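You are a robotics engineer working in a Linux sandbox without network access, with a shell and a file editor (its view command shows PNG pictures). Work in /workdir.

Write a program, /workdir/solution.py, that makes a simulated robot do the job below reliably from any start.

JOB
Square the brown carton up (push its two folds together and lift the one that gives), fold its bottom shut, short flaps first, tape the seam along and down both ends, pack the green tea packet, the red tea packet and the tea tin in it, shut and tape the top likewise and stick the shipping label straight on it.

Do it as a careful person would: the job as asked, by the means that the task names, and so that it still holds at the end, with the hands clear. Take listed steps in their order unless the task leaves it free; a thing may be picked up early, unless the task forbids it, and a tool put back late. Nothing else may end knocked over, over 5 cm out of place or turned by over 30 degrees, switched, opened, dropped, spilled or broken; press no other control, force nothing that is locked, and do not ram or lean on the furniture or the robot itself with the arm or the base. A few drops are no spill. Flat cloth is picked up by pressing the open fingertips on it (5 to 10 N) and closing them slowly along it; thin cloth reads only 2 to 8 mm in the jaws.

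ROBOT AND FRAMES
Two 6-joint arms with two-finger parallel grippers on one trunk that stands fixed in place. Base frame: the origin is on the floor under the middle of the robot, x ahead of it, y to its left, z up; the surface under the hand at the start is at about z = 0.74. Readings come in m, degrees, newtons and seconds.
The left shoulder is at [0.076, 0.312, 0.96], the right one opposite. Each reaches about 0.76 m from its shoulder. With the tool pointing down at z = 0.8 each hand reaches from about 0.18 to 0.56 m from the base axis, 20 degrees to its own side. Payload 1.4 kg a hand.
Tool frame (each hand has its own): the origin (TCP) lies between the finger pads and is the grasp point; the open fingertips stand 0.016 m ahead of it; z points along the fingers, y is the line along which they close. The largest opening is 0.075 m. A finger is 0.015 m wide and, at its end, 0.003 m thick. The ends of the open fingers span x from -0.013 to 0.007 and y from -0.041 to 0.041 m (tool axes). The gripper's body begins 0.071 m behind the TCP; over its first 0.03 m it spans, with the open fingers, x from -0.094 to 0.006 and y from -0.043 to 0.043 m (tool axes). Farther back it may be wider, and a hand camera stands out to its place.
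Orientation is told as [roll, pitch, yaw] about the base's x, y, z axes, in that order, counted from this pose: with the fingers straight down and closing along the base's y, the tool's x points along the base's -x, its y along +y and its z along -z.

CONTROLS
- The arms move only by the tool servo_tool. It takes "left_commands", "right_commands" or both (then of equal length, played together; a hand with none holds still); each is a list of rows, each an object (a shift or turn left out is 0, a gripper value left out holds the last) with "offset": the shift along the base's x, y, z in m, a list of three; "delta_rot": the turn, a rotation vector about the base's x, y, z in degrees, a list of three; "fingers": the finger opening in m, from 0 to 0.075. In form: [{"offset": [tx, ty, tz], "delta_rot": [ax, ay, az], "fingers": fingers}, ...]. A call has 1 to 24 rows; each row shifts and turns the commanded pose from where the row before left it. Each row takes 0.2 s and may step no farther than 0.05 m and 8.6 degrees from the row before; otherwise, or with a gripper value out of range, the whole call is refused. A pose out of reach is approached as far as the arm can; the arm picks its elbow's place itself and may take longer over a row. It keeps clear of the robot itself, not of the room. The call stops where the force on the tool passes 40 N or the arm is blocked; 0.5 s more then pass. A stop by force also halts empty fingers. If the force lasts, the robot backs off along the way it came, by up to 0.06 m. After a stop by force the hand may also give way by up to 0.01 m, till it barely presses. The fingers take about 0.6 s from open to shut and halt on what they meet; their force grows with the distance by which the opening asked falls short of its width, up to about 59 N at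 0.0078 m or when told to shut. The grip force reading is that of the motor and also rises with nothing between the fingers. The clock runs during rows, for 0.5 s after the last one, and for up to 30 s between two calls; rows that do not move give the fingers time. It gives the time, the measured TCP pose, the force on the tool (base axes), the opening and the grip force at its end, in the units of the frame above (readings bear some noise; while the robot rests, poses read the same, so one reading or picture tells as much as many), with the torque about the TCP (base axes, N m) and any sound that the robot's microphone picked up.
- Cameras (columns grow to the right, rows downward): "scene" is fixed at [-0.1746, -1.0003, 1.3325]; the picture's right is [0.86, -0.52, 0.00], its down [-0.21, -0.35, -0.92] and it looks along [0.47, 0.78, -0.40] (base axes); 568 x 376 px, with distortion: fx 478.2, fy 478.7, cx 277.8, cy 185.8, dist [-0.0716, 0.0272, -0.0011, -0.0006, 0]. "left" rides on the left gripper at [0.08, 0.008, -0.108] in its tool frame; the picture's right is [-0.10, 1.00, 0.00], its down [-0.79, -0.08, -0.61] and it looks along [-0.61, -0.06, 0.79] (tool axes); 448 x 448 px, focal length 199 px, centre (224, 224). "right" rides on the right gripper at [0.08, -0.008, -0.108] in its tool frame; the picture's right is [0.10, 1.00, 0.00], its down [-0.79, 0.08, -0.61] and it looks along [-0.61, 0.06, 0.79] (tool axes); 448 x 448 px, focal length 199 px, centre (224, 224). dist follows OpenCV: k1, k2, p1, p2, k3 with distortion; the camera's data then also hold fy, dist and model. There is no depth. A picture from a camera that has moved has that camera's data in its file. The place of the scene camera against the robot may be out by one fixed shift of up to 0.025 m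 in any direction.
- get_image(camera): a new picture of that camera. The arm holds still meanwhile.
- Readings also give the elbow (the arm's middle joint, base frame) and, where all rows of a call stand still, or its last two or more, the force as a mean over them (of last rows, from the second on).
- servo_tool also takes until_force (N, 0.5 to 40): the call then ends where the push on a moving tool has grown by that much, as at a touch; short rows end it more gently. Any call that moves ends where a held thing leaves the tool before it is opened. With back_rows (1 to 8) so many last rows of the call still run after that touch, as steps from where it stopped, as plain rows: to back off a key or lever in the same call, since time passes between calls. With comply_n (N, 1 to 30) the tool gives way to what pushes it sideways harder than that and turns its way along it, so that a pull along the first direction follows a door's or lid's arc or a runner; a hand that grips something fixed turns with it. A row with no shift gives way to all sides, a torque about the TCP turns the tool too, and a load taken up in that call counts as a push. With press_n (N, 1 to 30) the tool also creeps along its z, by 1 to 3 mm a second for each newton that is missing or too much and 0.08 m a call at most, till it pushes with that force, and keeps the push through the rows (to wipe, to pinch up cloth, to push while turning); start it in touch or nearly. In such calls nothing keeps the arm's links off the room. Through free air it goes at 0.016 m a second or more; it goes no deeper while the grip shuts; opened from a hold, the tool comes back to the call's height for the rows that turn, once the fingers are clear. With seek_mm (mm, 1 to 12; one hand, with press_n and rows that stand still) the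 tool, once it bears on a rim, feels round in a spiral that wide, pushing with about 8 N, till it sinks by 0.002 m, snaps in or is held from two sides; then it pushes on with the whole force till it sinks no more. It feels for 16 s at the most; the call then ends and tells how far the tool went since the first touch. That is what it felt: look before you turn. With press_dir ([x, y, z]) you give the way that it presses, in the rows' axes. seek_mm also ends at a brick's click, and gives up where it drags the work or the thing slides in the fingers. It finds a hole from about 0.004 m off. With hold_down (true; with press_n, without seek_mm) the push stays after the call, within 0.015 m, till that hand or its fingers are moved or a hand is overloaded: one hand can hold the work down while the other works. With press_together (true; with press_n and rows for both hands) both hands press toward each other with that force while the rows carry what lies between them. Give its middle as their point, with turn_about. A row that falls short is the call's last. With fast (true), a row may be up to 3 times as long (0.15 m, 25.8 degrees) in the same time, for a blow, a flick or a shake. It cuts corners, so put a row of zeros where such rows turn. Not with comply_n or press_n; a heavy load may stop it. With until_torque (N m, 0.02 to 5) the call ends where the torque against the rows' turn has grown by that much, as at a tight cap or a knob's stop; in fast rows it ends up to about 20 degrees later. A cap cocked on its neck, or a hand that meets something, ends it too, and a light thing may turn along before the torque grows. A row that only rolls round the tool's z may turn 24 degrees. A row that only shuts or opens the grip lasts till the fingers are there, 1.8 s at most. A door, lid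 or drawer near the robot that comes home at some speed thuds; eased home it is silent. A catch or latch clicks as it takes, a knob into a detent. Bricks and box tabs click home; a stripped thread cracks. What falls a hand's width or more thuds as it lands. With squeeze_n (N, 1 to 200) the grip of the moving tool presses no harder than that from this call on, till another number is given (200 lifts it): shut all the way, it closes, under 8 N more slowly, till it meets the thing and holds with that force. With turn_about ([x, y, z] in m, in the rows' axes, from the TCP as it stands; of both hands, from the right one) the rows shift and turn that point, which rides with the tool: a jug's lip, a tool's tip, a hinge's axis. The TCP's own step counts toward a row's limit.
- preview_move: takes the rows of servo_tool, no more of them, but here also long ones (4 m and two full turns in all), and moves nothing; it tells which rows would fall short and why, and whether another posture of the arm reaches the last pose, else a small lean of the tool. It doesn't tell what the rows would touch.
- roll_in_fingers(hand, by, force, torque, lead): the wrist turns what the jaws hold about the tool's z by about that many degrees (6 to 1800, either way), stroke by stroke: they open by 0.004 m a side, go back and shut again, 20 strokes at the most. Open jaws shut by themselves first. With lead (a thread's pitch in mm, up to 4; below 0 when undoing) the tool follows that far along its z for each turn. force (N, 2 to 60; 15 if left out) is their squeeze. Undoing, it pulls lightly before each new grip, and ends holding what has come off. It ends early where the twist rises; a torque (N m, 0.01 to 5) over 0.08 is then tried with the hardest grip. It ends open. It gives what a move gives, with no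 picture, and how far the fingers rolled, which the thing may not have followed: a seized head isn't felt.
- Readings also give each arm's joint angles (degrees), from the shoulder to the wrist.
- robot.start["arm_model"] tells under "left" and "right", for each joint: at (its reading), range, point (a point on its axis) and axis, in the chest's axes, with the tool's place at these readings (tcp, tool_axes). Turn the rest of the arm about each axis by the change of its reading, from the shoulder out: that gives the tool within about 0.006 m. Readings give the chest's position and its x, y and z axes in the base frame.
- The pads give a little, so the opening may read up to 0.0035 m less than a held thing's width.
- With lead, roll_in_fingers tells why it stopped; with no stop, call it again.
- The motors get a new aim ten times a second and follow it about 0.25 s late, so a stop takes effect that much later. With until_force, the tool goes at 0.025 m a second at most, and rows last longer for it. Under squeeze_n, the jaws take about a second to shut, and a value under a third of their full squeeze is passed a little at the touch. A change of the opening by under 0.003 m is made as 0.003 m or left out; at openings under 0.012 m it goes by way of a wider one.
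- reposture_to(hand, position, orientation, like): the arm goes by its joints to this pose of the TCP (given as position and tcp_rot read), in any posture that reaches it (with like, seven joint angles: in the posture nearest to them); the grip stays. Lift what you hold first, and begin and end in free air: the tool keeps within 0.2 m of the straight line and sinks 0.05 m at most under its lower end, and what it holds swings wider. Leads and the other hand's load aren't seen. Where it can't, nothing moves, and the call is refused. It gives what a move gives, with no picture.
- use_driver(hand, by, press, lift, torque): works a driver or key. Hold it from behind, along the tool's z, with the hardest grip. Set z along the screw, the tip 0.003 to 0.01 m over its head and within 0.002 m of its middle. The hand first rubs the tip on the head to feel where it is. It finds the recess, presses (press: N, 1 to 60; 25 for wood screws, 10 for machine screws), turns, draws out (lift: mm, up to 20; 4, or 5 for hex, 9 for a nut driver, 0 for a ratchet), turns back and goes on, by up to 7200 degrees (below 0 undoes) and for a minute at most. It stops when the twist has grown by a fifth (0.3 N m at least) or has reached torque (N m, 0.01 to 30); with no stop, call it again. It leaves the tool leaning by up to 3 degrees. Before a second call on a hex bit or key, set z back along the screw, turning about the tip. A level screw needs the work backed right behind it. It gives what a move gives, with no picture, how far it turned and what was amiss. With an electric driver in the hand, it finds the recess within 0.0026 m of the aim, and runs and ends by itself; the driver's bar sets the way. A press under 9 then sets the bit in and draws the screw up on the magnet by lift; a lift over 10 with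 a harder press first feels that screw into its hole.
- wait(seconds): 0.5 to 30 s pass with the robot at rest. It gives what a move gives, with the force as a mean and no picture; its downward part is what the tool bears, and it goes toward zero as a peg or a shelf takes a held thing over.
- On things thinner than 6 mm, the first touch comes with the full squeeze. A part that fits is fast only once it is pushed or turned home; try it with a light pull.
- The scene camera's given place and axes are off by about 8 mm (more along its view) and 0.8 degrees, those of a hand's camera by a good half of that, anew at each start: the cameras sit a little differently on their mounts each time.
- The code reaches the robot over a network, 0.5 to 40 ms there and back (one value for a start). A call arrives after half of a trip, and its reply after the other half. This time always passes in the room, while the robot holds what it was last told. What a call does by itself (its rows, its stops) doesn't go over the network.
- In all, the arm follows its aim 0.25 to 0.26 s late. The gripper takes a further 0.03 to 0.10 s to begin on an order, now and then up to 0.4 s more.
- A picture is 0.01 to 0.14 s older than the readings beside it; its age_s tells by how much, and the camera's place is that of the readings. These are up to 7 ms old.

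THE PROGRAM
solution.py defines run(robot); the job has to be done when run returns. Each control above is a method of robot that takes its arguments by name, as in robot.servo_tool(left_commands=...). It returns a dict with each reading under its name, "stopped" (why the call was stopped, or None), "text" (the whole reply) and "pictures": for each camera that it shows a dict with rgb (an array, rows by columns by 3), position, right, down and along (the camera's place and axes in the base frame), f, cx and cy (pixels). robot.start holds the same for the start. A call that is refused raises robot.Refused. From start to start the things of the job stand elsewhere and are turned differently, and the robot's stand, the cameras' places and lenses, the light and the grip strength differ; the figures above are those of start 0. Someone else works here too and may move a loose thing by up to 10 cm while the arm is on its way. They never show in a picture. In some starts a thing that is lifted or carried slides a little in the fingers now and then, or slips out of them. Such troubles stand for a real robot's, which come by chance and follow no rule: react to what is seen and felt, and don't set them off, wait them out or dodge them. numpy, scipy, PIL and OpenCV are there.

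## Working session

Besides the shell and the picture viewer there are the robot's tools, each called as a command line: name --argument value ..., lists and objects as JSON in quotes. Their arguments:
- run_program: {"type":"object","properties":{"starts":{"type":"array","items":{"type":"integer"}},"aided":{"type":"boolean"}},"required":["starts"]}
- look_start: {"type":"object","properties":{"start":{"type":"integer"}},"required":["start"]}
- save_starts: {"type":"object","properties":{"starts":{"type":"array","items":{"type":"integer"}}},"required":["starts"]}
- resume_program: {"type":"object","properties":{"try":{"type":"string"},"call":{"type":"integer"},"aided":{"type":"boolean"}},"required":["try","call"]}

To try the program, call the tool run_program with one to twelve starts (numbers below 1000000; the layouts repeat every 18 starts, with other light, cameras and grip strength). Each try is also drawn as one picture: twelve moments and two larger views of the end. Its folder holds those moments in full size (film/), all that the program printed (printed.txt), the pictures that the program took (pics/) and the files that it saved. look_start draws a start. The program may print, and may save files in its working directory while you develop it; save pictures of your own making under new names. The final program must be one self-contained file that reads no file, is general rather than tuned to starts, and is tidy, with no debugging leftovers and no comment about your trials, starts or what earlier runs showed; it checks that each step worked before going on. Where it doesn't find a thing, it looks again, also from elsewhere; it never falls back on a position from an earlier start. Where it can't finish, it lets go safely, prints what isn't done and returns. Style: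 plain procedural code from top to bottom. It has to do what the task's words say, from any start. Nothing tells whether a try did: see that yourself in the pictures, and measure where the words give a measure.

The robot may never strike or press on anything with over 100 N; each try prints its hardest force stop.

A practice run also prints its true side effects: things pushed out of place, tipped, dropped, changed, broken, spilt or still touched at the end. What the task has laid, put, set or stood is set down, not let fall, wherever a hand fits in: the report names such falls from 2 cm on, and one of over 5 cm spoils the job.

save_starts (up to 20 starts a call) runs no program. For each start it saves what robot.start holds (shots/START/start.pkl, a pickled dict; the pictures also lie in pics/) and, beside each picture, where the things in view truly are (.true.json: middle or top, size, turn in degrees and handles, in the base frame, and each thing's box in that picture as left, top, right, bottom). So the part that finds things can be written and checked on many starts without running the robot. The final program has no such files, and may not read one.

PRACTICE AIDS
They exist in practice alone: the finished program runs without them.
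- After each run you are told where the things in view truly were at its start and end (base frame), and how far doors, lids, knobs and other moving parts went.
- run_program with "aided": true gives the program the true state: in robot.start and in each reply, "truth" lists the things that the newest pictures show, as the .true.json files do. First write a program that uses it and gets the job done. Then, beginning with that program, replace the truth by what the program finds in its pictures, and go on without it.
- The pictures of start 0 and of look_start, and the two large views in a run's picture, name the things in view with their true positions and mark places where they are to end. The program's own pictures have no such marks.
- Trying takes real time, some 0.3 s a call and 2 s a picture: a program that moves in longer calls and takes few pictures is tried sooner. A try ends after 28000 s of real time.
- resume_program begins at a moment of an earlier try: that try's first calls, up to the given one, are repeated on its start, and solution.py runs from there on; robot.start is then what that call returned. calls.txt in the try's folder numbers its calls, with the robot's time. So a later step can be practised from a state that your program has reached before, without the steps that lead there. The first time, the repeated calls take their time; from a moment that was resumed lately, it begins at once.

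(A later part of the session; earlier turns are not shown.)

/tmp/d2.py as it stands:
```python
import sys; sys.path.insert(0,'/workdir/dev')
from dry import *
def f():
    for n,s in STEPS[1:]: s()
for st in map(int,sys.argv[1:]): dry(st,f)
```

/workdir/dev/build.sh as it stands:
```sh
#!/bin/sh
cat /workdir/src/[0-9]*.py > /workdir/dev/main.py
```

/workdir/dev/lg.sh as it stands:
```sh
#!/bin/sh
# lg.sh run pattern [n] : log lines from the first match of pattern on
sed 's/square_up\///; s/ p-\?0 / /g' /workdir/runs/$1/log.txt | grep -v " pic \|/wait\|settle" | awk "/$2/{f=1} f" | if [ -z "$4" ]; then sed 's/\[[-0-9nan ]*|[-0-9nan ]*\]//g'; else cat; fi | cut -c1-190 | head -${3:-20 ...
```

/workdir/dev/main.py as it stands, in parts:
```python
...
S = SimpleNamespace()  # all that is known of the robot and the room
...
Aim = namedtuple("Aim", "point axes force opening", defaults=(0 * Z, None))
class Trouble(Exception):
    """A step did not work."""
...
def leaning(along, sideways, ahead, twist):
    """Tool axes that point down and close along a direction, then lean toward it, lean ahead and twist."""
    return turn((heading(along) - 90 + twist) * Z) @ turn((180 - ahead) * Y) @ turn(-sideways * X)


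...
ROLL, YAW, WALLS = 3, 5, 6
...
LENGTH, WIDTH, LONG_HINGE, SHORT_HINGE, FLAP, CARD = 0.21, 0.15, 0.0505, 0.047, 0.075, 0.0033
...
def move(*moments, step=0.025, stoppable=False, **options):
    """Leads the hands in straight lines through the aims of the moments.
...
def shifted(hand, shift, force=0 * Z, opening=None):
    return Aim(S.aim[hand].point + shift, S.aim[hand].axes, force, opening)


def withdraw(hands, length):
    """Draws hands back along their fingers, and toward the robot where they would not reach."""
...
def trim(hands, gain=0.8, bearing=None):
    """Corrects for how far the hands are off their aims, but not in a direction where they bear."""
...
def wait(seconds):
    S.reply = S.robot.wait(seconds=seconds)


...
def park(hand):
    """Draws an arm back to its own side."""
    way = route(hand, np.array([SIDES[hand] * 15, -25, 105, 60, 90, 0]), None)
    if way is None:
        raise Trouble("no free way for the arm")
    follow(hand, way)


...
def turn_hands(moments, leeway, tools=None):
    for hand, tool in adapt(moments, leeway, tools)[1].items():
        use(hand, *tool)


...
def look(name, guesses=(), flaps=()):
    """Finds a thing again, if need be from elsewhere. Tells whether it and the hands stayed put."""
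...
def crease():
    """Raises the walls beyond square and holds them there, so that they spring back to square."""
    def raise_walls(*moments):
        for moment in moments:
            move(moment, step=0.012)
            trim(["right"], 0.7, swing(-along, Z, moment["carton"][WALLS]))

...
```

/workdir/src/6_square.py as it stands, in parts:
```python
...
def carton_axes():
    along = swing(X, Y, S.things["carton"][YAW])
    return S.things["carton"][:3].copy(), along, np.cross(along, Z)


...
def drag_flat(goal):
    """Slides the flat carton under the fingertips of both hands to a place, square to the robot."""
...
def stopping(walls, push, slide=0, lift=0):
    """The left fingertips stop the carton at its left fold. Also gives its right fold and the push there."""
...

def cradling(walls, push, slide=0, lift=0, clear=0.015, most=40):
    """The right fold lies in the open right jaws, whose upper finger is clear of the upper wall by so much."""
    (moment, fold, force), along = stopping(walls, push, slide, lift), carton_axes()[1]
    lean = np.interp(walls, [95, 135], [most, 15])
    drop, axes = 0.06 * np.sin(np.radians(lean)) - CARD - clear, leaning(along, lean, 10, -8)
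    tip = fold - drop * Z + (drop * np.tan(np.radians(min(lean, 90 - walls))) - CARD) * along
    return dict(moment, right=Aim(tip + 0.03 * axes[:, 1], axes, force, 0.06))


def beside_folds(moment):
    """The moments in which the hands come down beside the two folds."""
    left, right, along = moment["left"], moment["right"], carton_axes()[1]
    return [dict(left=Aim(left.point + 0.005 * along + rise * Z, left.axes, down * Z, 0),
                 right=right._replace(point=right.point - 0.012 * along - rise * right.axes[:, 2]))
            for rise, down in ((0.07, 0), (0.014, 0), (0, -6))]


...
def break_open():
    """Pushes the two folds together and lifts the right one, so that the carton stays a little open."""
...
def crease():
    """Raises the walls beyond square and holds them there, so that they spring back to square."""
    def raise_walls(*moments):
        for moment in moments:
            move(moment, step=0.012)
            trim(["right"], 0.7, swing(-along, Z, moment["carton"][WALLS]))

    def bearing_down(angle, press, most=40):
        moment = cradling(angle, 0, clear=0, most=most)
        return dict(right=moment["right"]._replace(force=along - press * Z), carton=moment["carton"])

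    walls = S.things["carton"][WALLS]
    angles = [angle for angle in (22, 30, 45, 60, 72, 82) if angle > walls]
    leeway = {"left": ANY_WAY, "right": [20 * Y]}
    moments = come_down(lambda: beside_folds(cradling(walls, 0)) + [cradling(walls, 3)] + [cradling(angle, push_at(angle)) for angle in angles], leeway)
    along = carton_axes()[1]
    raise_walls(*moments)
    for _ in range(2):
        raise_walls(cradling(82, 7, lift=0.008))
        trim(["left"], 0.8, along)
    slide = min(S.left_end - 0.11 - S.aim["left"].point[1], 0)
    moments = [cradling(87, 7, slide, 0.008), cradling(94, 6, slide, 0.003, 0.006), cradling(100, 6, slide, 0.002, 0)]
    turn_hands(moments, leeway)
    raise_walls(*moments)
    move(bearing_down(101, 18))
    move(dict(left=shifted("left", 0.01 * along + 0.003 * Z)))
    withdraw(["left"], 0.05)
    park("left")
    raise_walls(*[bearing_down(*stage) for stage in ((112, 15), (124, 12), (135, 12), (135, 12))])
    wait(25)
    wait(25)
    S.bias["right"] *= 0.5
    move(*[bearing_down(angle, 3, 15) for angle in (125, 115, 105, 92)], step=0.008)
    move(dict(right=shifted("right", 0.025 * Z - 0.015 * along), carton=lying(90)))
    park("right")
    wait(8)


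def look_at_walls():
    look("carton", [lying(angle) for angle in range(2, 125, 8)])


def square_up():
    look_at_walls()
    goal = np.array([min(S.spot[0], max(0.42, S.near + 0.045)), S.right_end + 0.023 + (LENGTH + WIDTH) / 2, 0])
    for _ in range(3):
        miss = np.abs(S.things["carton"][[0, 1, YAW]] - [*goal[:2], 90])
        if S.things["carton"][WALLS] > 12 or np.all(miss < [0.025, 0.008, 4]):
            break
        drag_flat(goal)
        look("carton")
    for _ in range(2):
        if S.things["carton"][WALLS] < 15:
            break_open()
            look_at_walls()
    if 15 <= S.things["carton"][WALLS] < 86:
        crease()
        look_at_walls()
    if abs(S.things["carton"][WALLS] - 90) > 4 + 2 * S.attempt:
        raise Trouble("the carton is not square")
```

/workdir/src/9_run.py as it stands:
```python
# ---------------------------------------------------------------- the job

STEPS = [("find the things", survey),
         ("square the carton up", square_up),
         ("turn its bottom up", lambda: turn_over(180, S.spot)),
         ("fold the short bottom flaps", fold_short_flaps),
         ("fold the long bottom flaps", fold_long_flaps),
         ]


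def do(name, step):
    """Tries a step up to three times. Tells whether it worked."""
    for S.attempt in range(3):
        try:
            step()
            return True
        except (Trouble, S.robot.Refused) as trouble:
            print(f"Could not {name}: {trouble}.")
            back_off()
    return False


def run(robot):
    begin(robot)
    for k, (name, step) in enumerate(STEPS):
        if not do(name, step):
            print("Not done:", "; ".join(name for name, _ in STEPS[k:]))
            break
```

run_program --starts '[4,5]' --aided true

```text
start 4: the program ran to its end; ended at 335 s after 197 calls; force stops 1, the hardest at 40 N; side effects: order goods was pushed out of place; picture: runs/052_start4/film.png
truly, at the start (base frame, m): tea packet middle [0.468, 0.041, 0.768], turned -87.0 degrees; brown carton inside top [0.496, -0.276, 0.818], turned -103.0 degrees; tea packet middle [0.476, -0.121, 0.768], turned -87.0 degrees; tea tin middle [0.472, -0.04, 0.768], turned -87.0 degrees; shipping label middle [0.642, -0.032, 0.823], turned -87.0 degrees; brown carton left bottom flap middle [0.463, -0.238, 0.748], turned to 0.0 degrees (shut 90.0, open 0.0); brown carton front bottom flap middle [0.453, -0.266, 0.742], turned to 0.0 degrees (shut 90.0, open 0.0); brown carton back bottom flap middle [0.42, -0.413, 0.751], turned to 0.0 degrees (shut 90.0, open 0.0); brown carton left wall middle [0.546, -0.257, 0.748], turned to 2.0 degrees (shut 90.0, open 0.0); brown carton right bottom flap middle [0.417, -0.443, 0.744], turned to -0.0 degrees (shut 90.0, open 0.0); brown carton back wall middle [0.506, -0.432, 0.751], turned to 178.0 degrees (shut 90.0, open 0.0); brown carton right wall middle [0.5, -0.462,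 0.744], turned to 2.0 degrees (shut 90.0, open 0.0); brown carton left top flap middle [0.629, -0.275, 0.748], turned to 0.0 degrees (shut 90.0, open 0.0); tea towel middle [0.579, 0.196, 0.768], its own corners [[0.587, 0.295, 0.749], [0.687, 0.252, 0.745], [0.643, 0.196, 0.775], [0.463, 0.204, 0.745]], 17% lying open; brown carton front top flap middle [0.626, -0.305, 0.742], turned to 0.0 degrees (shut 90.0, open 0.0); parts board middle [0.572, -0.035, 0.744], turned -87.0 degrees
truly, at the end (base frame, m): tea packet middle [0.512, 0.14, 0.768], turned -98.0 degrees; brown carton inside top [0.388, -0.276, 0.819], turned -104.0 degrees; tea packet middle [0.499, 0.004, 0.768], turned -105.0 degrees; tea tin middle [0.501, 0.06, 0.768], turned -98.0 degrees; shipping label middle [0.669, 0.035, 0.823], turned -98.0 degrees; brown carton back bottom flap middle [0.31, -0.411, 0.752], turned to 0.8 degrees (shut 90.0, open 0.0); brown carton right bottom flap middle [0.307, -0.441, 0.744], turned to -1.2 degrees (shut 90.0, open 0.0); brown carton back wall middle [0.396, -0.432, 0.753], turned to 177.3 degrees (shut 90.0, open 0.0); brown carton right wall middle [0.389, -0.461, 0.745], turned to 2.7 degrees (shut 90.0, open 0.0); brown carton front bottom flap middle [0.345, -0.265, 0.741], turned to -0.9 degrees (shut 90.0, open 0.0); brown carton left bottom flap middle [0.356, -0.237, 0.749], turned to 1.0 degrees (shut 90.0, open 0.0); brown carton left wall middle [0.439, -0.257, 0.749], turned to 2.7 degrees (shut 90.0, open 0.0); brown carton back top flap middle [0.483, -0.453, 0.753], turned to -0.4 degrees (shut 90.0, open 0.0); brown carton right top flap middle [0.472, -0.481, 0.745], turned to 0.3 degrees (shut 90.0, open 0.0); brown carton front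 top flap middle [0.518, -0.307, 0.742], turned to 0.8 degrees (shut 90.0, open 0.0); brown carton left top flap middle [0.521, -0.277, 0.75], turned to -1.1 degrees (shut 90.0, open 0.0)
truly, parts that move: brown carton left bottom flap turns from 90 (shut) to 0 (open) degrees: 0 at the start, 0 to 5.6 on the way, 1 at the end; brown carton front bottom flap turns from 90 (shut) to 0 (open) degrees: 0 at the start, -0.9 to 0.1 on the way, -0.9 at the end; brown carton back bottom flap turns from 90 (shut) to 0 (open) degrees: 0 at the start, 0 to 7.9 on the way, 0.8 at the end; brown carton left wall turns from 90 (shut) to 0 (open) degrees: 2 at the start, 2 to 77.7 on the way, 2.7 at the end; brown carton right bottom flap turns from 90 (shut) to 0 (open) degrees: -0 at the start, -3.3 to -0 on the way, -1.2 at the end; brown carton back wall turns from 90 (shut) to 0 (open) degrees: 178 at the start, 102.3 to 178 on the way, 177.3 at the end; brown carton right wall turns from 90 (shut) to 0 (open) degrees: 2 at the start, 2 to 77.7 on the way, 2.7 at the end; brown carton left top flap turns from 90 (shut) to 0 (open) degrees: 0 at the start, -4.1 to 0 on the way, -1.1 at the end
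Could not square the carton up: the arm was stopped: stopped in row 6 (left hand): the force on the tool passed its limit at 40 N (the readings are from after the stop); the commanded pose is now the measured one.
Could not square the carton up: the carton was not found.
Could not square the carton up: the carton is not square.

start 5: the program ran to its end; ended at 240 s after 160 calls; force stops 2, the hardest at 48 N; side effects: order carton right is still touched; picture: runs/052_start5/film.png
truly, at the start (base frame, m): tea packet middle [0.38, 0.232, 0.768], turned -90.0 degrees; brown carton inside top [0.45, -0.124, 0.818], turned -83.0 degrees; tea packet middle [0.38, 0.07, 0.768], turned -90.0 degrees; tea tin middle [0.38, 0.151, 0.768], turned -90.0 degrees; shipping label middle [0.55, 0.151, 0.823], turned -90.0 degrees; brown carton left bottom flap middle [0.407, -0.099, 0.748], turned to 0.0 degrees (shut 90.0, open 0.0); brown carton front bottom flap middle [0.407, -0.129, 0.742], turned to 0.0 degrees (shut 90.0, open 0.0); parts board middle [0.48, 0.151, 0.744], turned -90.0 degrees; brown carton left wall middle [0.491, -0.089, 0.748], turned to 2.0 degrees (shut 90.0, open 0.0); brown carton back bottom flap middle [0.424, -0.278, 0.751], turned to 0.0 degrees (shut 90.0, open 0.0); brown carton right bottom flap middle [0.431, -0.307, 0.744], turned to -0.0 degrees (shut 90.0, open 0.0); label feeder middle [0.576, 0.151, 0.785], turned -90.0 degrees; brown carton back wall middle [0.512, -0.267, 0.751], turned to 178.0 degrees (shut 90.0, open 0.0); brown carton left top flap middle [0.576, -0.079, 0.748], turned to 0.0 degrees (shut 90.0, open 0.0); brown carton right wall middle [0.516, -0.298, 0.744], turned to 2.0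 degrees (shut 90.0, open 0.0); tea towel middle [0.479, 0.396, 0.768], its own corners [[0.487, 0.495, 0.749], [0.587, 0.452, 0.745], [0.543, 0.396, 0.775], [0.363, 0.404, 0.745]], 17% lying open
truly, at the end (base frame, m): brown carton middle [0.436, -0.118, 0.762], turned -87.0 degrees; tea packet middle [0.388, 0.257, 0.768], turned -93.0 degrees; tea packet middle [0.375, 0.109, 0.768], turned -80.0 degrees; tea tin middle [0.383, 0.176, 0.768], turned -93.0 degrees; shipping label middle [0.553, 0.166, 0.823], turned -93.0 degrees; brown carton left wall middle [0.432, -0.062, 0.802], turned to 38.8 degrees (shut 90.0, open 0.0); brown carton left bottom flap middle [0.348, -0.067, 0.802], turned to 0.0 degrees (shut 90.0, open 0.0); brown carton right wall middle [0.444, -0.271, 0.84], turned to 38.8 degrees (shut 90.0, open 0.0); brown carton back wall middle [0.441, -0.214, 0.88], turned to 141.2 degrees (shut 90.0, open 0.0); brown carton right bottom flap middle [0.36, -0.275, 0.839], turned to -0.1 degrees (shut 90.0, open 0.0); brown carton back bottom flap middle [0.352, -0.219, 0.88], turned to 0.0 degrees (shut 90.0, open 0.0); brown carton right top flap middle [0.529, -0.266, 0.839], turned to -0.1 degrees (shut 90.0, open 0.0); brown carton left top flap middle [0.517, -0.058, 0.802], turned to 1.4 degrees (shut 90.0, open 0.0); brown carton front bottom flap middle [0.347, -0.123, 0.762], turned to 0.9 degrees (shut 90.0, open 0.0); brown carton back top flap middle [0.53, -0.209, 0.88], turned to 0.0 degrees (shut 90.0, open 0.0); brown carton front top flap middle [0.524, -0.113, 0.761], turned to -0.4 degrees (shut 90.0, open 0.0)
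truly, parts that move: brown carton left bottom flap turns from 90 (shut) to 0 (open) degrees: 0 at the start, 0 to 0 on the way, 0 at the end; brown carton front bottom flap turns from 90 (shut) to 0 (open) degrees: 0 at the start, 0 to 0.9 on the way, 0.9 at the end; brown carton left wall turns from 90 (shut) to 0 (open) degrees: 2 at the start, 2 to 78.6 on the way, 38.8 at the end; brown carton back bottom flap turns from 90 (shut) to 0 (open) degrees: 0 at the start, 0 to 0 on the way, 0 at the end; brown carton right bottom flap turns from 90 (shut) to 0 (open) degrees: -0 at the start, -0.1 to -0 on the way, -0.1 at the end; brown carton back wall turns from 90 (shut) to 0 (open) degrees: 178 at the start, 101.4 to 178 on the way, 141.2 at the end; brown carton left top flap turns from 90 (shut) to 0 (open) degrees: 0 at the start, 0 to 3.5 on the way, 1.4 at the end; brown carton right wall turns from 90 (shut) to 0 (open) degrees: 2 at the start, 2 to 78.6 on the way, 38.8 at the end
Could not square the carton up: the arm was stopped: stopped in row 7 (left hand): the force on the tool passed its limit at 40 N (the readings are from after the stop); the commanded pose is now the measured one.
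Could not square the carton up: the carton was not found.
Could not square the carton up: the arm was stopped: stopped in row 23 (left hand): the force on the tool passed its limit at 48 N (the readings are from after the stop); the commanded pose is now the measured one.
```

```bash
cd /workdir; sh dev/lg.sh 052_start5 "crease.come_down" 15 | grep -v "##   look\|follow" | cut -c1-150 | sed 's/break_open\///; s/crease\///; s/raise_walls/rw/'; echo;  sh dev/lg.sh 052_start4 "raise_walls" 11 | grep -v "##   look\|follow" | cut -c1-150 | sed 's/break_open\///; s/crease\///; s/raise_walls/rw/'
```

```text
[105 166s] come_down/move l e=[-2  2  0]/1 F=[-1  1  1] g0 r e=[-2  1  1]/1 F=[-1  0  1] g60 (421 -163 777) r90 y92.1 w26.2 
[109 169s] come_down/move l e=[-4  5 -1]/1 F=[-3  3 13] g0 r e=[ 0 -1  4]/0 F=[0 0 1] g60 (421 -163 777) r90 y92.1 w26.2 
[110 170s] rw/move l e=[-4 -1  0]/1 F=[4 1 7] g0 r e=[-1  5  1]/1 F=[ 4 -2 -1] g60 (421 -153 778) r90 y92.7 w26.9 
[111 172s] rw/move l e=[ -1 -13   4]/3 F=[-3  4  0] g0 r e=[-3 19  8]/5 F=[ 4 -4 -1] g60 (422 -157 792) r90 p-1 y92.2 w39.1 
[112 173s] rw/move l e=[ -2 -10   1]/3 F=[-2  3 -1] g0 r e=[ 0 11 -3]/1 F=[ 3 -5  1] g60 (423 -147 803) r89 p2 y93.0 w43.7 
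[113 174s] rw/move l e=[-2 -7  1]/2 F=[-4  4  2] g0 r e=[ 2 -2 -9]/3 F=[ 3 -8  4] g61 (423 -139 814) r89 p6 y93.4 w45.4 
[114 176s] rw/move l e=[-2 -5  0]/2 F=[-1  2  4] g0 r e=[  2 -12 -11]/4 F=[  0 -18  10] g63 (423 -131 820) r89 p7 y93.7 w48.5 
[115 178s] rw/move l e=[-3  0  0]/2 F=[4 3 8] g0 r e=[  1 -18 -10]/5 F=[  1 -30  19] g65 (422 -122 825) r89 p8 y93.7 w51.5 
[116 179s] rw/move l e=[-6 16 -4]/4 F=[  2  10 -10] g0 r e=[  3  -5 -17]/4 F=[ -1 -18  10] g63 (421 -105 822) r90 p8 y94.2 w50.0 
[117 180s] rw/move l e=[-7 21 -3]/3 F=[ 4  8 -8] g0 r e=[  0  -2 -20]/2 F=[  3 -20   9] g63 (419 -101 820) r90 p7 y93.7 w50.0 
[118 182s] ##   STOP stopped in row 7 (left hand): the force on the tool passed its limit at 40 N (the readings are from after the 
[118 182s] rw/move l e=[-6 78 -6]/17 F=[-2  2  0] g0 r e=[  3  47 -11]/5 F=[ 0 -7  3] g61 (423 -129 826) r89 p7 y94.6 w58.1 
[118 182s] ## PRINT Could not square the carton up: the arm was stopped: stopped in row 7 (left hand): the force on the tool passed its limit at 40 N 
[119 184s] ##   STOP stopped in row 4 (right hand): the held thing left the tool; the commanded pose is now the measured one
[119 184s] back_off l e=[-2 10  0]/1 F=[ 0  0 -1] g0 r e=[-2 -7 -1]/1 F=[ 0 -1  0] g60 (421 -131 823) r90 p9 y94.2 w47.0 

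[127 186s] rw/move l e=[-5 -2  0]/2 F=[ 0  1 13] g0 r e=[-2  6 -1]/2 F=[ 2 -4 -2] g60 (453 -365 778) r90 y86.3 w27.2 
[128 188s] rw/move l e=[-7 -5  2]/2 F=[-4 16  9] g0 r e=[-4 25  5]/6 F=[ 3 -8 -1] g60 (453 -360 787) r90 y86.2 w35.8 
[129 189s] rw/move l e=[-7 -4  1]/2 F=[ 2  4 13] g0 r e=[-3 17 -2]/2 F=[ 1 -9  3] g61 (454 -352 802) r90 p3 y86.4 w42.4 
[130 190s] rw/move l e=[-7 -4  1]/2 F=[ 2  3 13] g0 r e=[ 4  2 -8]/2 F=[  0 -13   7] g62 (459 -347 814) r91 p7 y87.9 w43.2 
[131 192s] rw/move l e=[-6 -3  1]/2 F=[-5 11 10] g0 r e=[ 11 -10  -5]/5 F=[ -2 -17  11] g62 (465 -341 823) r91 p10 y89.9 w44.8 
[132 193s] rw/move l e=[-6 -3  0]/1 F=[-5 11 11] g0 r e=[ 14 -21  -2]/7 F=[ -3 -20  16] g62 (468 -337 830) r91 p12 y91.0 w45.4 
[133 194s] rw/move l e=[-4 -1 -2]/1 F=[ 6 -1 -3] g0 r e=[ 14 -15  -4]/6 F=[  1 -19  11] g62 (468 -332 831) r91 p13 y91.0 w45.3 
[134 196s] rw/move l e=[-4  8 -2]/2 F=[ 3  3 -1] g0 r e=[ 4 -9 -5]/4 F=[ -1 -17  10] g62 (461 -323 829) r90 p11 y88.3 w46.5 
[135 198s] ##   STOP stopped in row 6 (left hand): the force on the tool passed its limit at 40 N (the readings are from after the 
[135 198s] rw/move l e=[ 5 73 -4]/18 F=[ 6 -6 -1] g0 r e=[-10  40  -7]/5 F=[ 2 -6  2] g61 (453 -337 830) r90 p13 y82.6 w43.9 
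[135 198s] ## PRINT Could not square the carton up: the arm was stopped: stopped in row 6 (left hand): the force on the tool passed its limit at 40 N 
```

```bash
cd /workdir; python - <<'EOF'
s=open('/workdir/src/6_square.py').read()
a=s.index('def cradling'); b=s.index('def beside_folds')
new='''def cradling(walls, push, slide=0, lift=0):
    """The right fold lies in the open right jaws: one finger is beside it, the other on the upper wall."""
    (moment, fold, force), along = stopping(walls, push, slide, lift), carton_axes()[1]
    axes = leaning(along, 18, 10, -8)
    drop = 0.07 * axes[2, 1] - CARD
    tip = fold - drop * Z + (drop * np.tan(np.radians(min(18, 90 - walls))) - CARD) * along
    return dict(moment, right=Aim(tip + 0.035 * axes[:, 1], axes, force, 0.07))


'''
s=s[:a]+new+s[b:]
s=s.replace('''    def bearing_down(angle, press, most=40):
        moment = cradling(angle, 0, clear=0, most=most)''','''    def bearing_down(angle, press):
        moment = cradling(angle, 0)''')
s=s.replace("bearing_down(angle, 3, 15)","bearing_down(angle, 3)")
s=s.replace("cradling(94, 6, slide, 0.003, 0.006), cradling(100, 6, slide, 0.002, 0)","cradling(94, 7, slide, 0.003), cradling(100, 7, slide, 0.002)")
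s=s.replace("right=right._replace(point=right.point - 0.012 * along - rise * right.axes[:, 2]))","right=right._replace(point=right.point - 0.012 * along - rise * right.axes[:, 2] + 0.004 * Z * (right.opening > 0)))")
a=s.index('def square_up')
s=s[:a]+'''def open_a_little():
    look_at_walls()
    goal = np.array([min(S.spot[0], max(0.42, S.near + 0.045)), S.right_end + 0.023 + (LENGTH + WIDTH) / 2, 0])
    for _ in range(3):
        miss = np.abs(S.things["carton"][[0, 1, YAW]] - [*goal[:2], 90])
        if S.things["carton"][WALLS] > 12 or np.all(miss < [0.025, 0.008, 4]):
            break
        drag_flat(goal)
        look("carton")
    if S.things["carton"][WALLS] < 15:
        break_open()
        look_at_walls()
    if S.things["carton"][WALLS] < 15:
        raise Trouble("the carton stays flat")


def square_up():
    if S.attempt:
        open_a_little()
    if S.things["carton"][WALLS] < 86:
        crease()
        look_at_walls()
    if abs(S.things["carton"][WALLS] - 90) > 4 + 2 * S.attempt:
        raise Trouble("the carton is not square")


'''
open('/workdir/src/6_square.py','w').write(s)
s=open('/workdir/src/9_run.py').read()
s=s.replace('''         ("square the carton up", square_up),''','''         ("push the carton's folds together", open_a_little),
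         ("square the carton up", square_up),''')
open('/workdir/src/9_run.py','w').write(s)
EOF
sh dev/build.sh; python /tmp/d2.py 4 5; rm runs/04[89]*/state_* runs/05[012]*/state_*
```

```text
4 spot [ 480. -332.] 11s sim 236s drag_flat:c13{} fold_short_flaps:c14{6l:carton4(b6)}
5 spot [ 420. -160.] 7s sim 227s come_down:c3{} come_down:c5{}
```

run_program --starts '[4,5]' --aided true

```text
start 4: the program ran to its end; ended at 454 s after 283 calls; force stops 0; side effects: order carton back bottom is still touched; picture: runs/053_start4/film.png
truly, at the start (base frame, m): tea packet middle [0.468, 0.041, 0.768], turned -87.0 degrees; brown carton inside top [0.496, -0.276, 0.818], turned -103.0 degrees; tea packet middle [0.476, -0.121, 0.768], turned -87.0 degrees; tea tin middle [0.472, -0.04, 0.768], turned -87.0 degrees; shipping label middle [0.642, -0.032, 0.823], turned -87.0 degrees; brown carton left bottom flap middle [0.463, -0.238, 0.748], turned to 0.0 degrees (shut 90.0, open 0.0); brown carton front bottom flap middle [0.453, -0.266, 0.742], turned to 0.0 degrees (shut 90.0, open 0.0); brown carton back bottom flap middle [0.42, -0.413, 0.751], turned to 0.0 degrees (shut 90.0, open 0.0); brown carton left wall middle [0.546, -0.257, 0.748], turned to 2.0 degrees (shut 90.0, open 0.0); brown carton right bottom flap middle [0.417, -0.443, 0.744], turned to -0.0 degrees (shut 90.0, open 0.0); brown carton back wall middle [0.506, -0.432, 0.751], turned to 178.0 degrees (shut 90.0, open 0.0); brown carton right wall middle [0.5, -0.462, 0.744], turned to 2.0 degrees (shut 90.0, open 0.0); brown carton left top flap middle [0.629, -0.275, 0.748], turned to 0.0 degrees (shut 90.0, open 0.0); tea towel middle [0.579, 0.196, 0.768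], its own corners [[0.587, 0.295, 0.749], [0.687, 0.252, 0.745], [0.643, 0.196, 0.775], [0.463, 0.204, 0.745]], 17% lying open; brown carton front top flap middle [0.626, -0.305, 0.742], turned to 0.0 degrees (shut 90.0, open 0.0); parts board middle [0.572, -0.035, 0.744], turned -87.0 degrees
truly, at the end (base frame, m): brown carton middle [0.375, -0.371, 0.862], turned -96.0 degrees; tea packet middle [0.468, 0.041, 0.768], turned -87.0 degrees; brown carton inside top [0.45, -0.378, 0.909], turned -96.0 degrees; tea packet middle [0.475, -0.118, 0.768], turned -92.0 degrees; tea tin middle [0.472, -0.04, 0.768], turned -87.0 degrees; shipping label middle [0.642, -0.032, 0.823], turned -87.0 degrees; brown carton back bottom flap middle [0.524, -0.392, 0.955], turned to 0.8 degrees (shut 90.0, open 0.0); brown carton front bottom flap middle [0.374, -0.371, 0.951], turned to 1.5 degrees (shut 90.0, open 0.0); brown carton left bottom flap middle [0.456, -0.31, 0.925], turned to 69.2 degrees (shut 90.0, open 0.0); brown carton right bottom flap middle [0.444, -0.45, 0.913], turned to 87.3 degrees (shut 90.0, open 0.0); brown carton back wall middle [0.527, -0.392, 0.866], turned to 92.3 degrees (shut 90.0, open 0.0); brown carton left wall middle [0.462, -0.275, 0.864], turned to 87.7 degrees (shut 90.0, open 0.0); brown carton right wall middle [0.44, -0.488, 0.864], turned to 87.7 degrees (shut 90.0, open 0.0); brown carton back top flap middle [0.532, -0.393, 0.778], turned to -3.1 degrees (shut 90.0, open 0.0); brown carton front top flap middle [0.375, -0.371, 0.774], turned to -3.5 degrees (shut 90.0, open 0.0); brown carton left top flap middle [0.465, -0.274, 0.779], turned to -1.4 degrees (shut 90.0, open 0.0)
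truly, parts that move: brown carton left bottom flap turns from 90 (shut) to 0 (open) degrees: 0 at the start, 0 to 115.9 on the way, 69.2 at the end; brown carton front bottom flap turns from 90 (shut) to 0 (open) degrees: 0 at the start, -6.5 to 7.7 on the way, 1.5 at the end; brown carton back bottom flap turns from 90 (shut) to 0 (open) degrees: 0 at the start, -6.2 to 14.9 on the way, 0.8 at the end; brown carton left wall turns from 90 (shut) to 0 (open) degrees: 2 at the start, 2 to 135.1 on the way, 87.7 at the end; brown carton right bottom flap turns from 90 (shut) to 0 (open) degrees: -0 at the start, -0 to 144.4 on the way, 87.3 at the end; brown carton back wall turns from 90 (shut) to 0 (open) degrees: 178 at the start, 45 to 178 on the way, 92.3 at the end; brown carton right wall turns from 90 (shut) to 0 (open) degrees: 2 at the start, 2 to 135.1 on the way, 87.7 at the end; brown carton left top flap turns from 90 (shut) to 0 (open) degrees: 0 at the start, -3.9 to 3.5 on the way, -1.4 at the end
Could not fold the long bottom flaps: the arm was stopped: stopped in row 1 (right hand): the arm was blocked (hand on something outside); the commanded pose is now the measured one.
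Could not fold the long bottom flaps: the arm was stopped: stopped in row 2 (right hand): the arm was blocked (hand on something outside); the commanded pose is now the measured one.
Could not fold the long bottom flaps: the arm was stopped: stopped in row 2 (right hand): the arm was blocked; the commanded pose is now the measured one.

start 5: the program ran to its end; ended at 227 s after 160 calls; force stops 2, the hardest at 51 N; side effects: none; picture: runs/053_start5/film.png
truly, at the start (base frame, m): tea packet middle [0.38, 0.232, 0.768], turned -90.0 degrees; brown carton inside top [0.45, -0.124, 0.818], turned -83.0 degrees; tea packet middle [0.38, 0.07, 0.768], turned -90.0 degrees; tea tin middle [0.38, 0.151, 0.768], turned -90.0 degrees; shipping label middle [0.55, 0.151, 0.823], turned -90.0 degrees; brown carton left bottom flap middle [0.407, -0.099, 0.748], turned to 0.0 degrees (shut 90.0, open 0.0); brown carton front bottom flap middle [0.407, -0.129, 0.742], turned to 0.0 degrees (shut 90.0, open 0.0); parts board middle [0.48, 0.151, 0.744], turned -90.0 degrees; brown carton left wall middle [0.491, -0.089, 0.748], turned to 2.0 degrees (shut 90.0, open 0.0); brown carton back bottom flap middle [0.424, -0.278, 0.751], turned to 0.0 degrees (shut 90.0, open 0.0); brown carton right bottom flap middle [0.431, -0.307, 0.744], turned to -0.0 degrees (shut 90.0, open 0.0); label feeder middle [0.576, 0.151, 0.785], turned -90.0 degrees; brown carton back wall middle [0.512, -0.267, 0.751], turned to 178.0 degrees (shut 90.0, open 0.0); brown carton left top flap middle [0.576, -0.079, 0.748], turned to 0.0 degrees (shut 90.0, open 0.0); brown carton right wall middle [0.516, -0.298, 0.744], turned to 2.0 degrees (shut 90.0, open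 0.0); tea towel middle [0.479, 0.396, 0.768], its own corners [[0.487, 0.495, 0.749], [0.587, 0.452, 0.745], [0.543, 0.396, 0.775], [0.363, 0.404, 0.745]], 17% lying open
truly, at the end (base frame, m): brown carton middle [0.424, -0.19, 0.742], turned -93.0 degrees; tea packet middle [0.38, 0.232, 0.768], turned -90.0 degrees; tea packet middle [0.38, 0.074, 0.768], turned -87.0 degrees; tea tin middle [0.38, 0.151, 0.768], turned -90.0 degrees; shipping label middle [0.55, 0.151, 0.823], turned -90.0 degrees; brown carton back wall middle [0.424, -0.195, 0.895], turned to 91.9 degrees (shut 90.0, open 0.0); brown carton back bottom flap middle [0.335, -0.19, 0.895], turned to 0.0 degrees (shut 90.0, open 0.0); brown carton back top flap middle [0.513, -0.199, 0.895], turned to 0.1 degrees (shut 90.0, open 0.0); brown carton right wall middle [0.418, -0.299, 0.819], turned to 88.1 degrees (shut 90.0, open 0.0); brown carton right bottom flap middle [0.334, -0.295, 0.818], turned to -0.0 degrees (shut 90.0, open 0.0); brown carton right top flap middle [0.503, -0.303, 0.818], turned to -0.1 degrees (shut 90.0, open 0.0); brown carton left wall middle [0.429, -0.086, 0.819], turned to 88.1 degrees (shut 90.0, open 0.0); brown carton left bottom flap middle [0.345, -0.081, 0.819], turned to -0.0 degrees (shut 90.0, open 0.0); brown carton front bottom flap middle [0.335, -0.185, 0.742], turned to 0.2 degrees (shut 90.0, open 0.0); brown carton front top flap middle [0.513, -0.195, 0.742], turned to 0.9 degrees (shut 90.0, open 0.0); red tape gun middle [0.502, -0.496, 0.777], turned 3.0 degrees
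truly, parts that move: brown carton left bottom flap turns from 90 (shut) to 0 (open) degrees: 0 at the start, 0 to 0 on the way, -0 at the end; brown carton front bottom flap turns from 90 (shut) to 0 (open) degrees: 0 at the start, 0 to 0.2 on the way, 0.2 at the end; brown carton left wall turns from 90 (shut) to 0 (open) degrees: 2 at the start, 2 to 135 on the way, 88.1 at the end; brown carton back bottom flap turns from 90 (shut) to 0 (open) degrees: 0 at the start, 0 to 0 on the way, 0 at the end; brown carton right bottom flap turns from 90 (shut) to 0 (open) degrees: -0 at the start, -0 to -0 on the way, -0 at the end; brown carton back wall turns from 90 (shut) to 0 (open) degrees: 178 at the start, 45 to 178 on the way, 91.9 at the end; brown carton left top flap turns from 90 (shut) to 0 (open) degrees: 0 at the start, 0 to 0 on the way, 0 at the end; brown carton right wall turns from 90 (shut) to 0 (open) degrees: 2 at the start, 2 to 135 on the way, 88.1 at the end
Could not square the carton up: the arm was stopped: stopped in row 8 (left hand): the force on the tool passed its limit at 40 N (the readings are from after the stop); the commanded pose is now the measured one.
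Could not square the carton up: the arm was stopped: stopped in row 3 (right hand): the force on the tool passed its limit at 51 N (the readings are from after the stop); the commanded pose is now the measured one.
Could not square the carton up: the carton is not square.
```

```bash
cd /workdir; cat > dev/lg.sh <<'EOF'
#!/bin/sh
# lg.sh run pattern [n] [keep flaps]: log lines from the first match of pattern on
grep -v " pic \|/wait\|settle\|follow" /workdir/runs/$1/log.txt | awk "/$2/{f=1} f" | sed 's/ p-\?0 / /g; s/^\(\[[0-9]*\) [0-9]*s\] [a-z_/]*\/\([a-z_]*\)\/move /\1] \2 /; s/^\(\[[0-9]*\) [0-9]*s\]/\1]/; s/  */ /g; s/\[ /[/g; s/ g0 / /g; s/(the readings.*//; s/; the commanded.*//' | if [ -z "$4" ]; then sed 's/\[[-0-9nan ]*|[-0-9nan ]*\]//g'; else cat; fi | cut -c1-170 | head -${3:-20}
EOF
sh dev/lg.sh 053_start5 "raise_walls" 11;echo; sh dev/lg.sh 053_start4 "raise_walls" 22
```

```text
[111] raise_walls l e=[-4 -1 1]/1 F=[0 2 6] r e=[-3 1 -1]/1 F=[3 -8 1] g70 (427 -162 775) r90 y90.3 w24.5 
[112] raise_walls l e=[-5 -4 2]/2 F=[-5 10 4] r e=[-2 4 1]/1 F=[-2 -12 5] g71 (428 -159 780) r90 y90.6 w29.2 
[113] raise_walls l e=[-4 -3 1]/1 F=[6 4 6] r e=[-1 2 0]/1 F=[0 -11 8] g72 (428 -148 796) r90 y90.7 w43.7 
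[114] raise_walls l e=[-4 -2 1]/1 F=[-3 5 6] r e=[-1 2 2]/1 F=[0 -10 11] g72 (428 -132 809) r90 y90.7 w60.1 
[115] raise_walls l e=[-4 -1 1]/1 F=[4 2 8] r e=[-1 4 3]/1 F=[-1 -7 12] g72 (428 -116 816) r90 p-1 y90.7 w73.5 
[116] raise_walls l e=[-4 -1 1]/1 F=[-1 5 6] r e=[-1 3 2]/1 F=[-5 -6 6] g72 (428 -105 819) r90 y90.7 w83.2 
[117] raise_walls l e=[-2 -7 5]/2 F=[6 1 -3] r e=[2 2 -1]/1 F=[0 -3 4] g72 (431 -107 818) r90 y90.9 w84.9 
[118] raise_walls l e=[-2 -7 6]/1 F=[-6 8 0] r e=[2 0 -1]/1 F=[3 -6 6] g71 (431 -108 818) r90 y90.8 w84.1 
[119] ## STOP stopped in row 8 (left hand): the force on the tool passed its limit at 40 N 
[119] raise_walls l e=[-1 15 -5]/6 F=[-2 1 -1] r e=[2 9 -2]/1 F=[0 -1 5] g71 (433 -172 818) r90 y90.1 w83.6 
[119] ## PRINT Could not square the carton up: the arm was stopped: stopped in row 8 (left hand): the force on the tool passed its limit at 40 N 

[145] raise_walls l e=[-6 -2 1]/2 F=[1 0 12] r e=[-2 -3 -1]/1 F=[2 -9 1] g70 (455 -363 773) r90 y85.8 w22.6 
[146] raise_walls l e=[-7 -5 3]/2 F=[-5 14 5] r e=[3 1 0]/1 F=[-2 -16 4] g71 (457 -360 778) r90 y86.6 w27.3 
[147] raise_walls l e=[-8 -4 2]/2 F=[-6 12 6] r e=[3 0 2]/1 F=[-1 -14 9] g71 (459 -349 795) r90 y86.9 w43.1 
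[148] raise_walls l e=[-7 -3 2]/2 F=[-5 9 7] r e=[1 -2 3]/1 F=[1 -12 12] g72 (460 -334 808) r90 y86.8 w58.7 
[149] raise_walls l e=[-7 -3 2]/2 F=[-6 9 7] r e=[0 4 5]/1 F=[3 -8 12] g71 (460 -316 816) r90 p-1 y86.8 w74.2 
[150] raise_walls l e=[-7 -3 1]/2 F=[-6 11 6] r e=[1 0 3]/1 F=[1 -9 12] g73 (461 -306 819) r90 y86.8 w82.7 
[151] raise_walls l e=[-4 -7 5]/2 F=[3 2 -6] r e=[-2 0 1]/1 F=[-4 -4 3] g72 (460 -307 819) r90 y85.9 w83.3 
[152] raise_walls l e=[-2 -8 7]/1 F=[-8 16 1] r e=[1 -1 1]/1 F=[3 -8 5] g72 (462 -308 818) r90 y86.5 w83.2 
[153] raise_walls l e=[3 -11 5]/2 F=[-5 9 1] r e=[-7 8 0]/2 F=[-4 0 2] g70 (454 -378 818) r90 y83.2 w94.7 
[154] raise_walls l e=[3 -16 11]/3 F=[1 1 2] r e=[-6 5 -1]/2 F=[3 -3 4] g70 (455 -372 816) r90 y82.9 w104.0 
[155] raise_walls l e=[3 -16 11]/3 F=[-4 7 1] r e=[-3 2 -2]/1 F=[3 -3 4] g70 (457 -367 815) r90 y83.6 w109.0 
[156] crease r e=[-5 -3 -4]/1 F=[-1 1 14] g71 (457 -366 814) r90 y83.6 w110.1 
[157] crease l e=[3 -11 -1]/2 F=[5 -8 0] (457 -365 813) r90 y83.6 w111.1 
[158] withdraw l e=[5 -2 -14]/3 F=[4 -6 -1] (457 -365 813) r90 y83.6 w111.2 
[161] raise_walls r e=[-4 -4 -7]/1 F=[5 1 6] g71 (458 -353 807) r90 y83.6 w121.9 
[162] raise_walls r e=[-2 -9 -8]/2 F=[4 0 3] g70 (459 -342 799) r90 y83.6 w132.1 
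[163] raise_walls r e=[-1 -15 2]/2 F=[-5 -9 26] g70 (462 -337 796) r90 y83.6 w135.1 
[164] raise_walls r e=[-2 -10 -4]/1 F=[-6 -9 32] g70 (464 -334 796) r90 y83.4 w135.1 
[167] crease r e=[3 7 -2]/3 F=[-5 3 3] g70 (463 -364 816) r90 y83.2 w104.4 
[168] crease r e=[8 -3 -5]/2 F=[0 0 1] g70 (462 -379 818) r90 y83.5 w93.2 
[174] ## look carton True 0.51 (468 -378 818) r90 y84.0 w92.6  TRUE (462 -379 818) r90 y83.5 w93.0  cpu2
[175] (462 -379 818) r90 y83.5 w93.0 
```

```bash
cd /workdir; sh dev/lg.sh 053_start4 "step 3" 46 k | sed 's/ \[0 0 0 0|0 0 0 0\]//; s/-0 /0 /g' | cut -c1-160
```

```text
[175] ## === step 3 turn its bottom up
[179] ## look carton True 0.52 (468 -378 818) r90 y84.0 w93.1 TRUE (462 -379 818) r90 y83.5 w93.0 [0 0 0 0|0 0 0 0] cpu1
[185] ## look carton True 0.49 (468 -378 818) r90 y84.0 w92.6 TRUE (462 -379 818) r90 y83.5 w93.0 [0 0 0 0|0 0 0 0] cpu1
[186] <lambda>/turn_over/carry/move l e=[-2 1 -1]/1 F=[-2 4 2] r e=[-2 1 -3]/1 F=[0 0 1] (462 -379 818) r90 y83.5 w93.0 [0 0 0 0|0 0 0 0]
[190] <lambda>/turn_over/carry/move l e=[0 -4 7]/2 F=[-2 12 5] r e=[4 -2 2]/1 F=[-1 -9 -2] (465 -383 819) r90 y83.8 w91.4 [0 0 0 0|0 0 0 0]
[191] <lambda>/turn_over/carry/move l e=[1 -3 1]/1 F=[-7 9 -1] r e=[4 1 3]/1 F=[-4 1 -1] (467 -336 889) r191 p-1 y89.1 w91.3 [0 0 0 0|0 0 0 0]
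[192] <lambda>/turn_over/carry/move l e=[-5 -3 -5]/2 F=[3 0 1] r e=[-4 1 0]/1 F=[0 -6 2] (460 -335 867) r180 y87.3 w92.5 [0 0 0 0|0 1 0 0]
[193] <lambda>/turn_over/carry/move l e=[3 -1 -8]/2 F=[6 -6 -1] r e=[-4 -1 0]/1 F=[-5 5 -2] (460 -336 866) r180 y87.3 w92.9 [0 0 0 0|0 1 0 0]
[194] <lambda>/turn_over/carry/move l e=[1 -3 -8]/2 F=[3 -3 1] r e=[-5 0 -6]/2 F=[3 -3 1] (460 -336 866) r180 y87.3 w92.9 [0 0 0 0|0 1 0 0]
[198] ## look carton True 0.47 (467 -335 865) r180 y87.4 w93.5 TRUE (460 -336 866) r180 y87.3 w92.9 [0 0 0 0|0 1 0 0] cpu1
[199] (460 -336 866) r180 y87.3 w92.9 [0 0 0 0|0 1 0 0]
[199] ## === step 4 fold the short bottom flaps
[199] ## adapt 11.3 cpu2
[205] ## look carton True 0.55 (467 -335 865) r180 y87.5 w93.3 TRUE (460 -336 866) r180 y87.3 w92.9 [0 0 0 0|0 1 0 0] cpu1
[206] fold_short_flaps/move l e=[-2 1 -2]/1 F=[-5 5 -1] r e=[-2 -2 1]/1 F=[3 -2 5] (461 -335 866) r180 y87.9 w91.7 [0 0 0 3|0 2 0 0]
[210] fold_short_flaps/move l e=[26 9 19]/6 F=[2 12 12] r e=[4 -35 14]/9 F=[-1 -10 11] (466 -343 866) r180 y85.8 w82.4 [-6 -6 53 52|-4 9 0 0]
[211] fold_short_flaps/move l e=[-11 -17 15]/5 F=[2 -6 7] r e=[0 21 -7]/6 F=[0 2 2] (460 -333 864) r179 y89.7 w87.2 [-1 -1 115 134|-2 2 2 -1]
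[212] fold_short_flaps/move l e=[-9 -12 13]/4 F=[-4 -4 8] r e=[-5 13 -7]/4 F=[5 2 2] (459 -331 865) r179 y89.4 w87.2 [-1 -1 116 143|-2 2 4 -1]
[214] fold_short_flaps/move l e=[-6 14 -27]/6 F=[5 -6 1] r e=[0 5 1]/1 F=[-5 2 -3] (460 -325 864) r179 y89.6 w87.4 [-1 -1 69 88|-2 1 2 -1]
[218] ## look carton True 0.49 (466 -326 865) r180 y90.1 w88.9 [0 0 69 80|0 0 0 0] TRUE (460 -325 864) r179 y89.6 w87.4 [-1 -1 69 88|-2 1 2 -1] cpu1
[219] (460 -325 864) r179 y89.6 w87.4 [-1 -1 69 88|-2 1 2 -1]
[219] ## === step 5 fold the long bottom flaps
[219] ## adapt 10.0 cpu3
[225] ## look carton True 0.48 (465 -328 865) r180 y90.2 w88.4 [0 0 69 80|0 0 0 0] TRUE (460 -325 864) r179 y89.6 w87.4 [-1 -1 69 88|-2 1 2 -1] cpu1
[226] fold_long_flaps/move l e=[1 1 -1]/1 F=[-1 -1 2] r e=[7 5 16]/5 F=[2 -2 9] (462 -325 866) r180 y89.6 w87.4 [-1 -1 69 88|-2 1 2 -1]
[230] fold_long_flaps/move l e=[4 -1 5]/2 F=[-6 8 -1] r e=[2 5 8]/2 F=[1 0 19] (462 -325 866) r180 y89.6 w87.6 [1 13 69 88|0 0 2 -1]
[231] fold_long_flaps/move l e=[-8 -2 1]/2 F=[-10 9 2] r e=[10 3 9]/4 F=[9 0 17] (460 -325 866) r180 y89.4 w87.6 [1 14 69 88|1 -1 2 -1]
[232] fold_long_flaps/move l e=[-20 -5 -1]/4 F=[-16 10 4] r e=[19 0 11]/7 F=[14 3 18] (459 -329 864) r179 y90.6 w88.1 [3 13 70 88|-2 2 0 2]
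[233] fold_long_flaps/move l e=[-26 -11 2]/6 F=[-22 8 8] r e=[31 -8 17]/11 F=[20 2 18] (459 -337 864) r178 y90.0 w88.4 [4 12 70 88|-2 2 -3 7]
[234] fold_long_flaps/move l e=[-31 -14 8]/8 F=[-27 5 12] r e=[42 -15 25]/15 F=[25 4 20] (460 -342 864) r178 y89.0 w88.9 [5 11 70 88|-4 1 -4 10]
[235] ## STOP stopped in row 1 (right hand): the arm was blocked (hand on something outside)
[235] fold_long_flaps/move l e=[-47 -21 25]/10 F=[-1 -5 5] r e=[55 -15 44]/18 F=[4 1 3] (460 -343 864) r179 y88.7 w89.3 [6 9 70 88|-3 1 -2 4]
[235] ## PRINT Could not fold the long bottom flaps: the arm was stopped: stopped in row 1 (right hand): the arm was blocked (hand on something outside)
[235] ## adapt 11.1 cpu3
[241] ## look carton True 0.35 (458 -343 865) r180 y88.3 w87.8 [60 60 69 80|0 0 0 0] TRUE (451 -341 864) r178 y87.8 w87.7 [1 1 69 88|-2 0 0 1] cpu1
[241] ## adapt 19.7 cpu3
[247] ## look carton True 0.37 (457 -344 865) r180 y88.2 w88.5 [60 60 69 80|0 0 0 0] TRUE (451 -342 864) r178 y88.4 w87.7 [1 1 69 88|-2 0 0 1] cpu1
[248] fold_long_flaps/move l e=[8 6 -9]/2 F=[0 0 2] r e=[6 5 14]/4 F=[2 -3 13] (455 -342 866) r180 y88.3 w87.7 [1 0 69 88|-2 0 0 1]
[252] fold_long_flaps/move l e=[1 2 -4]/1 F=[-6 5 -1] r e=[1 5 6]/2 F=[3 0 22] (458 -342 864) r179 y88.4 w87.7 [2 14 69 88|-3 5 0 1]
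[253] fold_long_flaps/move l e=[-10 -2 -12]/2 F=[-11 10 1] r e=[11 3 6]/5 F=[8 0 21] (458 -342 864) r178 y88.4 w87.4 [1 14 69 88|-3 5 0 0]
[254] fold_long_flaps/move l e=[-21 -5 -12]/5 F=[-19 10 6] r e=[21 -1 9]/7 F=[12 4 20] (456 -345 864) r179 y89.5 w87.4 [1 15 70 88|-2 4 0 2]
[255] fold_long_flaps/move l e=[-27 -9 -9]/6 F=[-24 12 12] r e=[33 -9 15]/11 F=[19 2 19] (458 -352 864) r179 y89.1 w87.4 [1 15 70 88|-2 4 0 2]
[256] ## STOP stopped in row 2 (right hand): the arm was blocked (hand on something outside)
[256] fold_long_flaps/move l e=[-41 -25 3]/11 F=[-4 -1 2] r e=[55 -21 32]/19 F=[4 0 4] (460 -364 864) r179 y89.1 w88.2 [3 11 70 88|-3 3 -2 2]
[256] ## PRINT Could not fold the long bottom flaps: the arm was stopped: stopped in row 2 (right hand): the arm was blocked (hand on something outside)
[257] back_off l e=[-6 6 -12]/2 F=[4 -9 0] (458 -364 864) r179 y88.9 w88.0 [2 9 69 88|-2 2 -1 1]
```

```bash
cd /workdir; python - <<'EOF'
s=open('/workdir/src/6_square.py').read()
a=s.index("    for _ in range(2):\n        raise_walls(cradling(82"); b=s.index("    wait(25)\n    wait(25)")
s=s[:a]+'''    slide = min(S.left_end - 0.11 - S.aim["left"].point[1], 0)
    for share in (0, 0, 0.25, 0.5, 0.75, 1):
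        moment = cradling(82 + 5 * share ** 2, 6, share * slide, 0.01)
        if share == 0.5:
            turn_hands([cradling(angle, 6, slide, 0.01) for angle in (87, 100)], leeway)
        raise_walls(moment)
        trim(["left"], 0.8, along)
    raise_walls(*[cradling(angle, 6, slide * (angle == 93), 0.008) for angle in (93, 99)][:1])
    raise_walls(cradling(99, 6, 0, 0.008))
    move(bearing_down(101, 18))
    move(dict(left=shifted("left", 0.01 * along + 0.003 * Z)))
    withdraw(["left"], 0.05)
    park("left")
    move(*[bearing_down(*stage) for stage in ((112, 15), (124, 13), (135, 13))], step=0.008)
'''+s[b:]
open('/workdir/src/6_square.py','w').write(s)
EOF
grep -n "slide" src/6_square.py | cut -c1-150
```

```text
18:def lying(walls, slide=0):
21:    state[:3] += WIDTH / 2 * (swing(-along, Z, walls) - swing(-along, Z, state[WALLS])) + slide * along
38:    _, near, down, slide, rest, away = approach(plan, dict.fromkeys(SIDES, ANY_WAY))
41:    move(down, slide, step=0.01)
47:def stopping(walls, push, slide=0, lift=0):
49:    state, along = lying(walls, slide), carton_axes()[1]
69:def cradling(walls, push, slide=0, lift=0):
71:    (moment, fold, force), along = stopping(walls, push, slide, lift), carton_axes()[1]
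87:    """Sets the hands beside the folds. The carton will slide up to the left one, so it is noted there."""
134:    slide = min(S.left_end - 0.11 - S.aim["left"].point[1], 0)
136:        moment = cradling(82 + 5 * share ** 2, 6, share * slide, 0.01)
138:            turn_hands([cradling(angle, 6, slide, 0.01) for angle in (87, 100)], leeway)
141:    raise_walls(*[cradling(angle, 6, slide * (angle == 93), 0.008) for angle in (93, 99)][:1])
```

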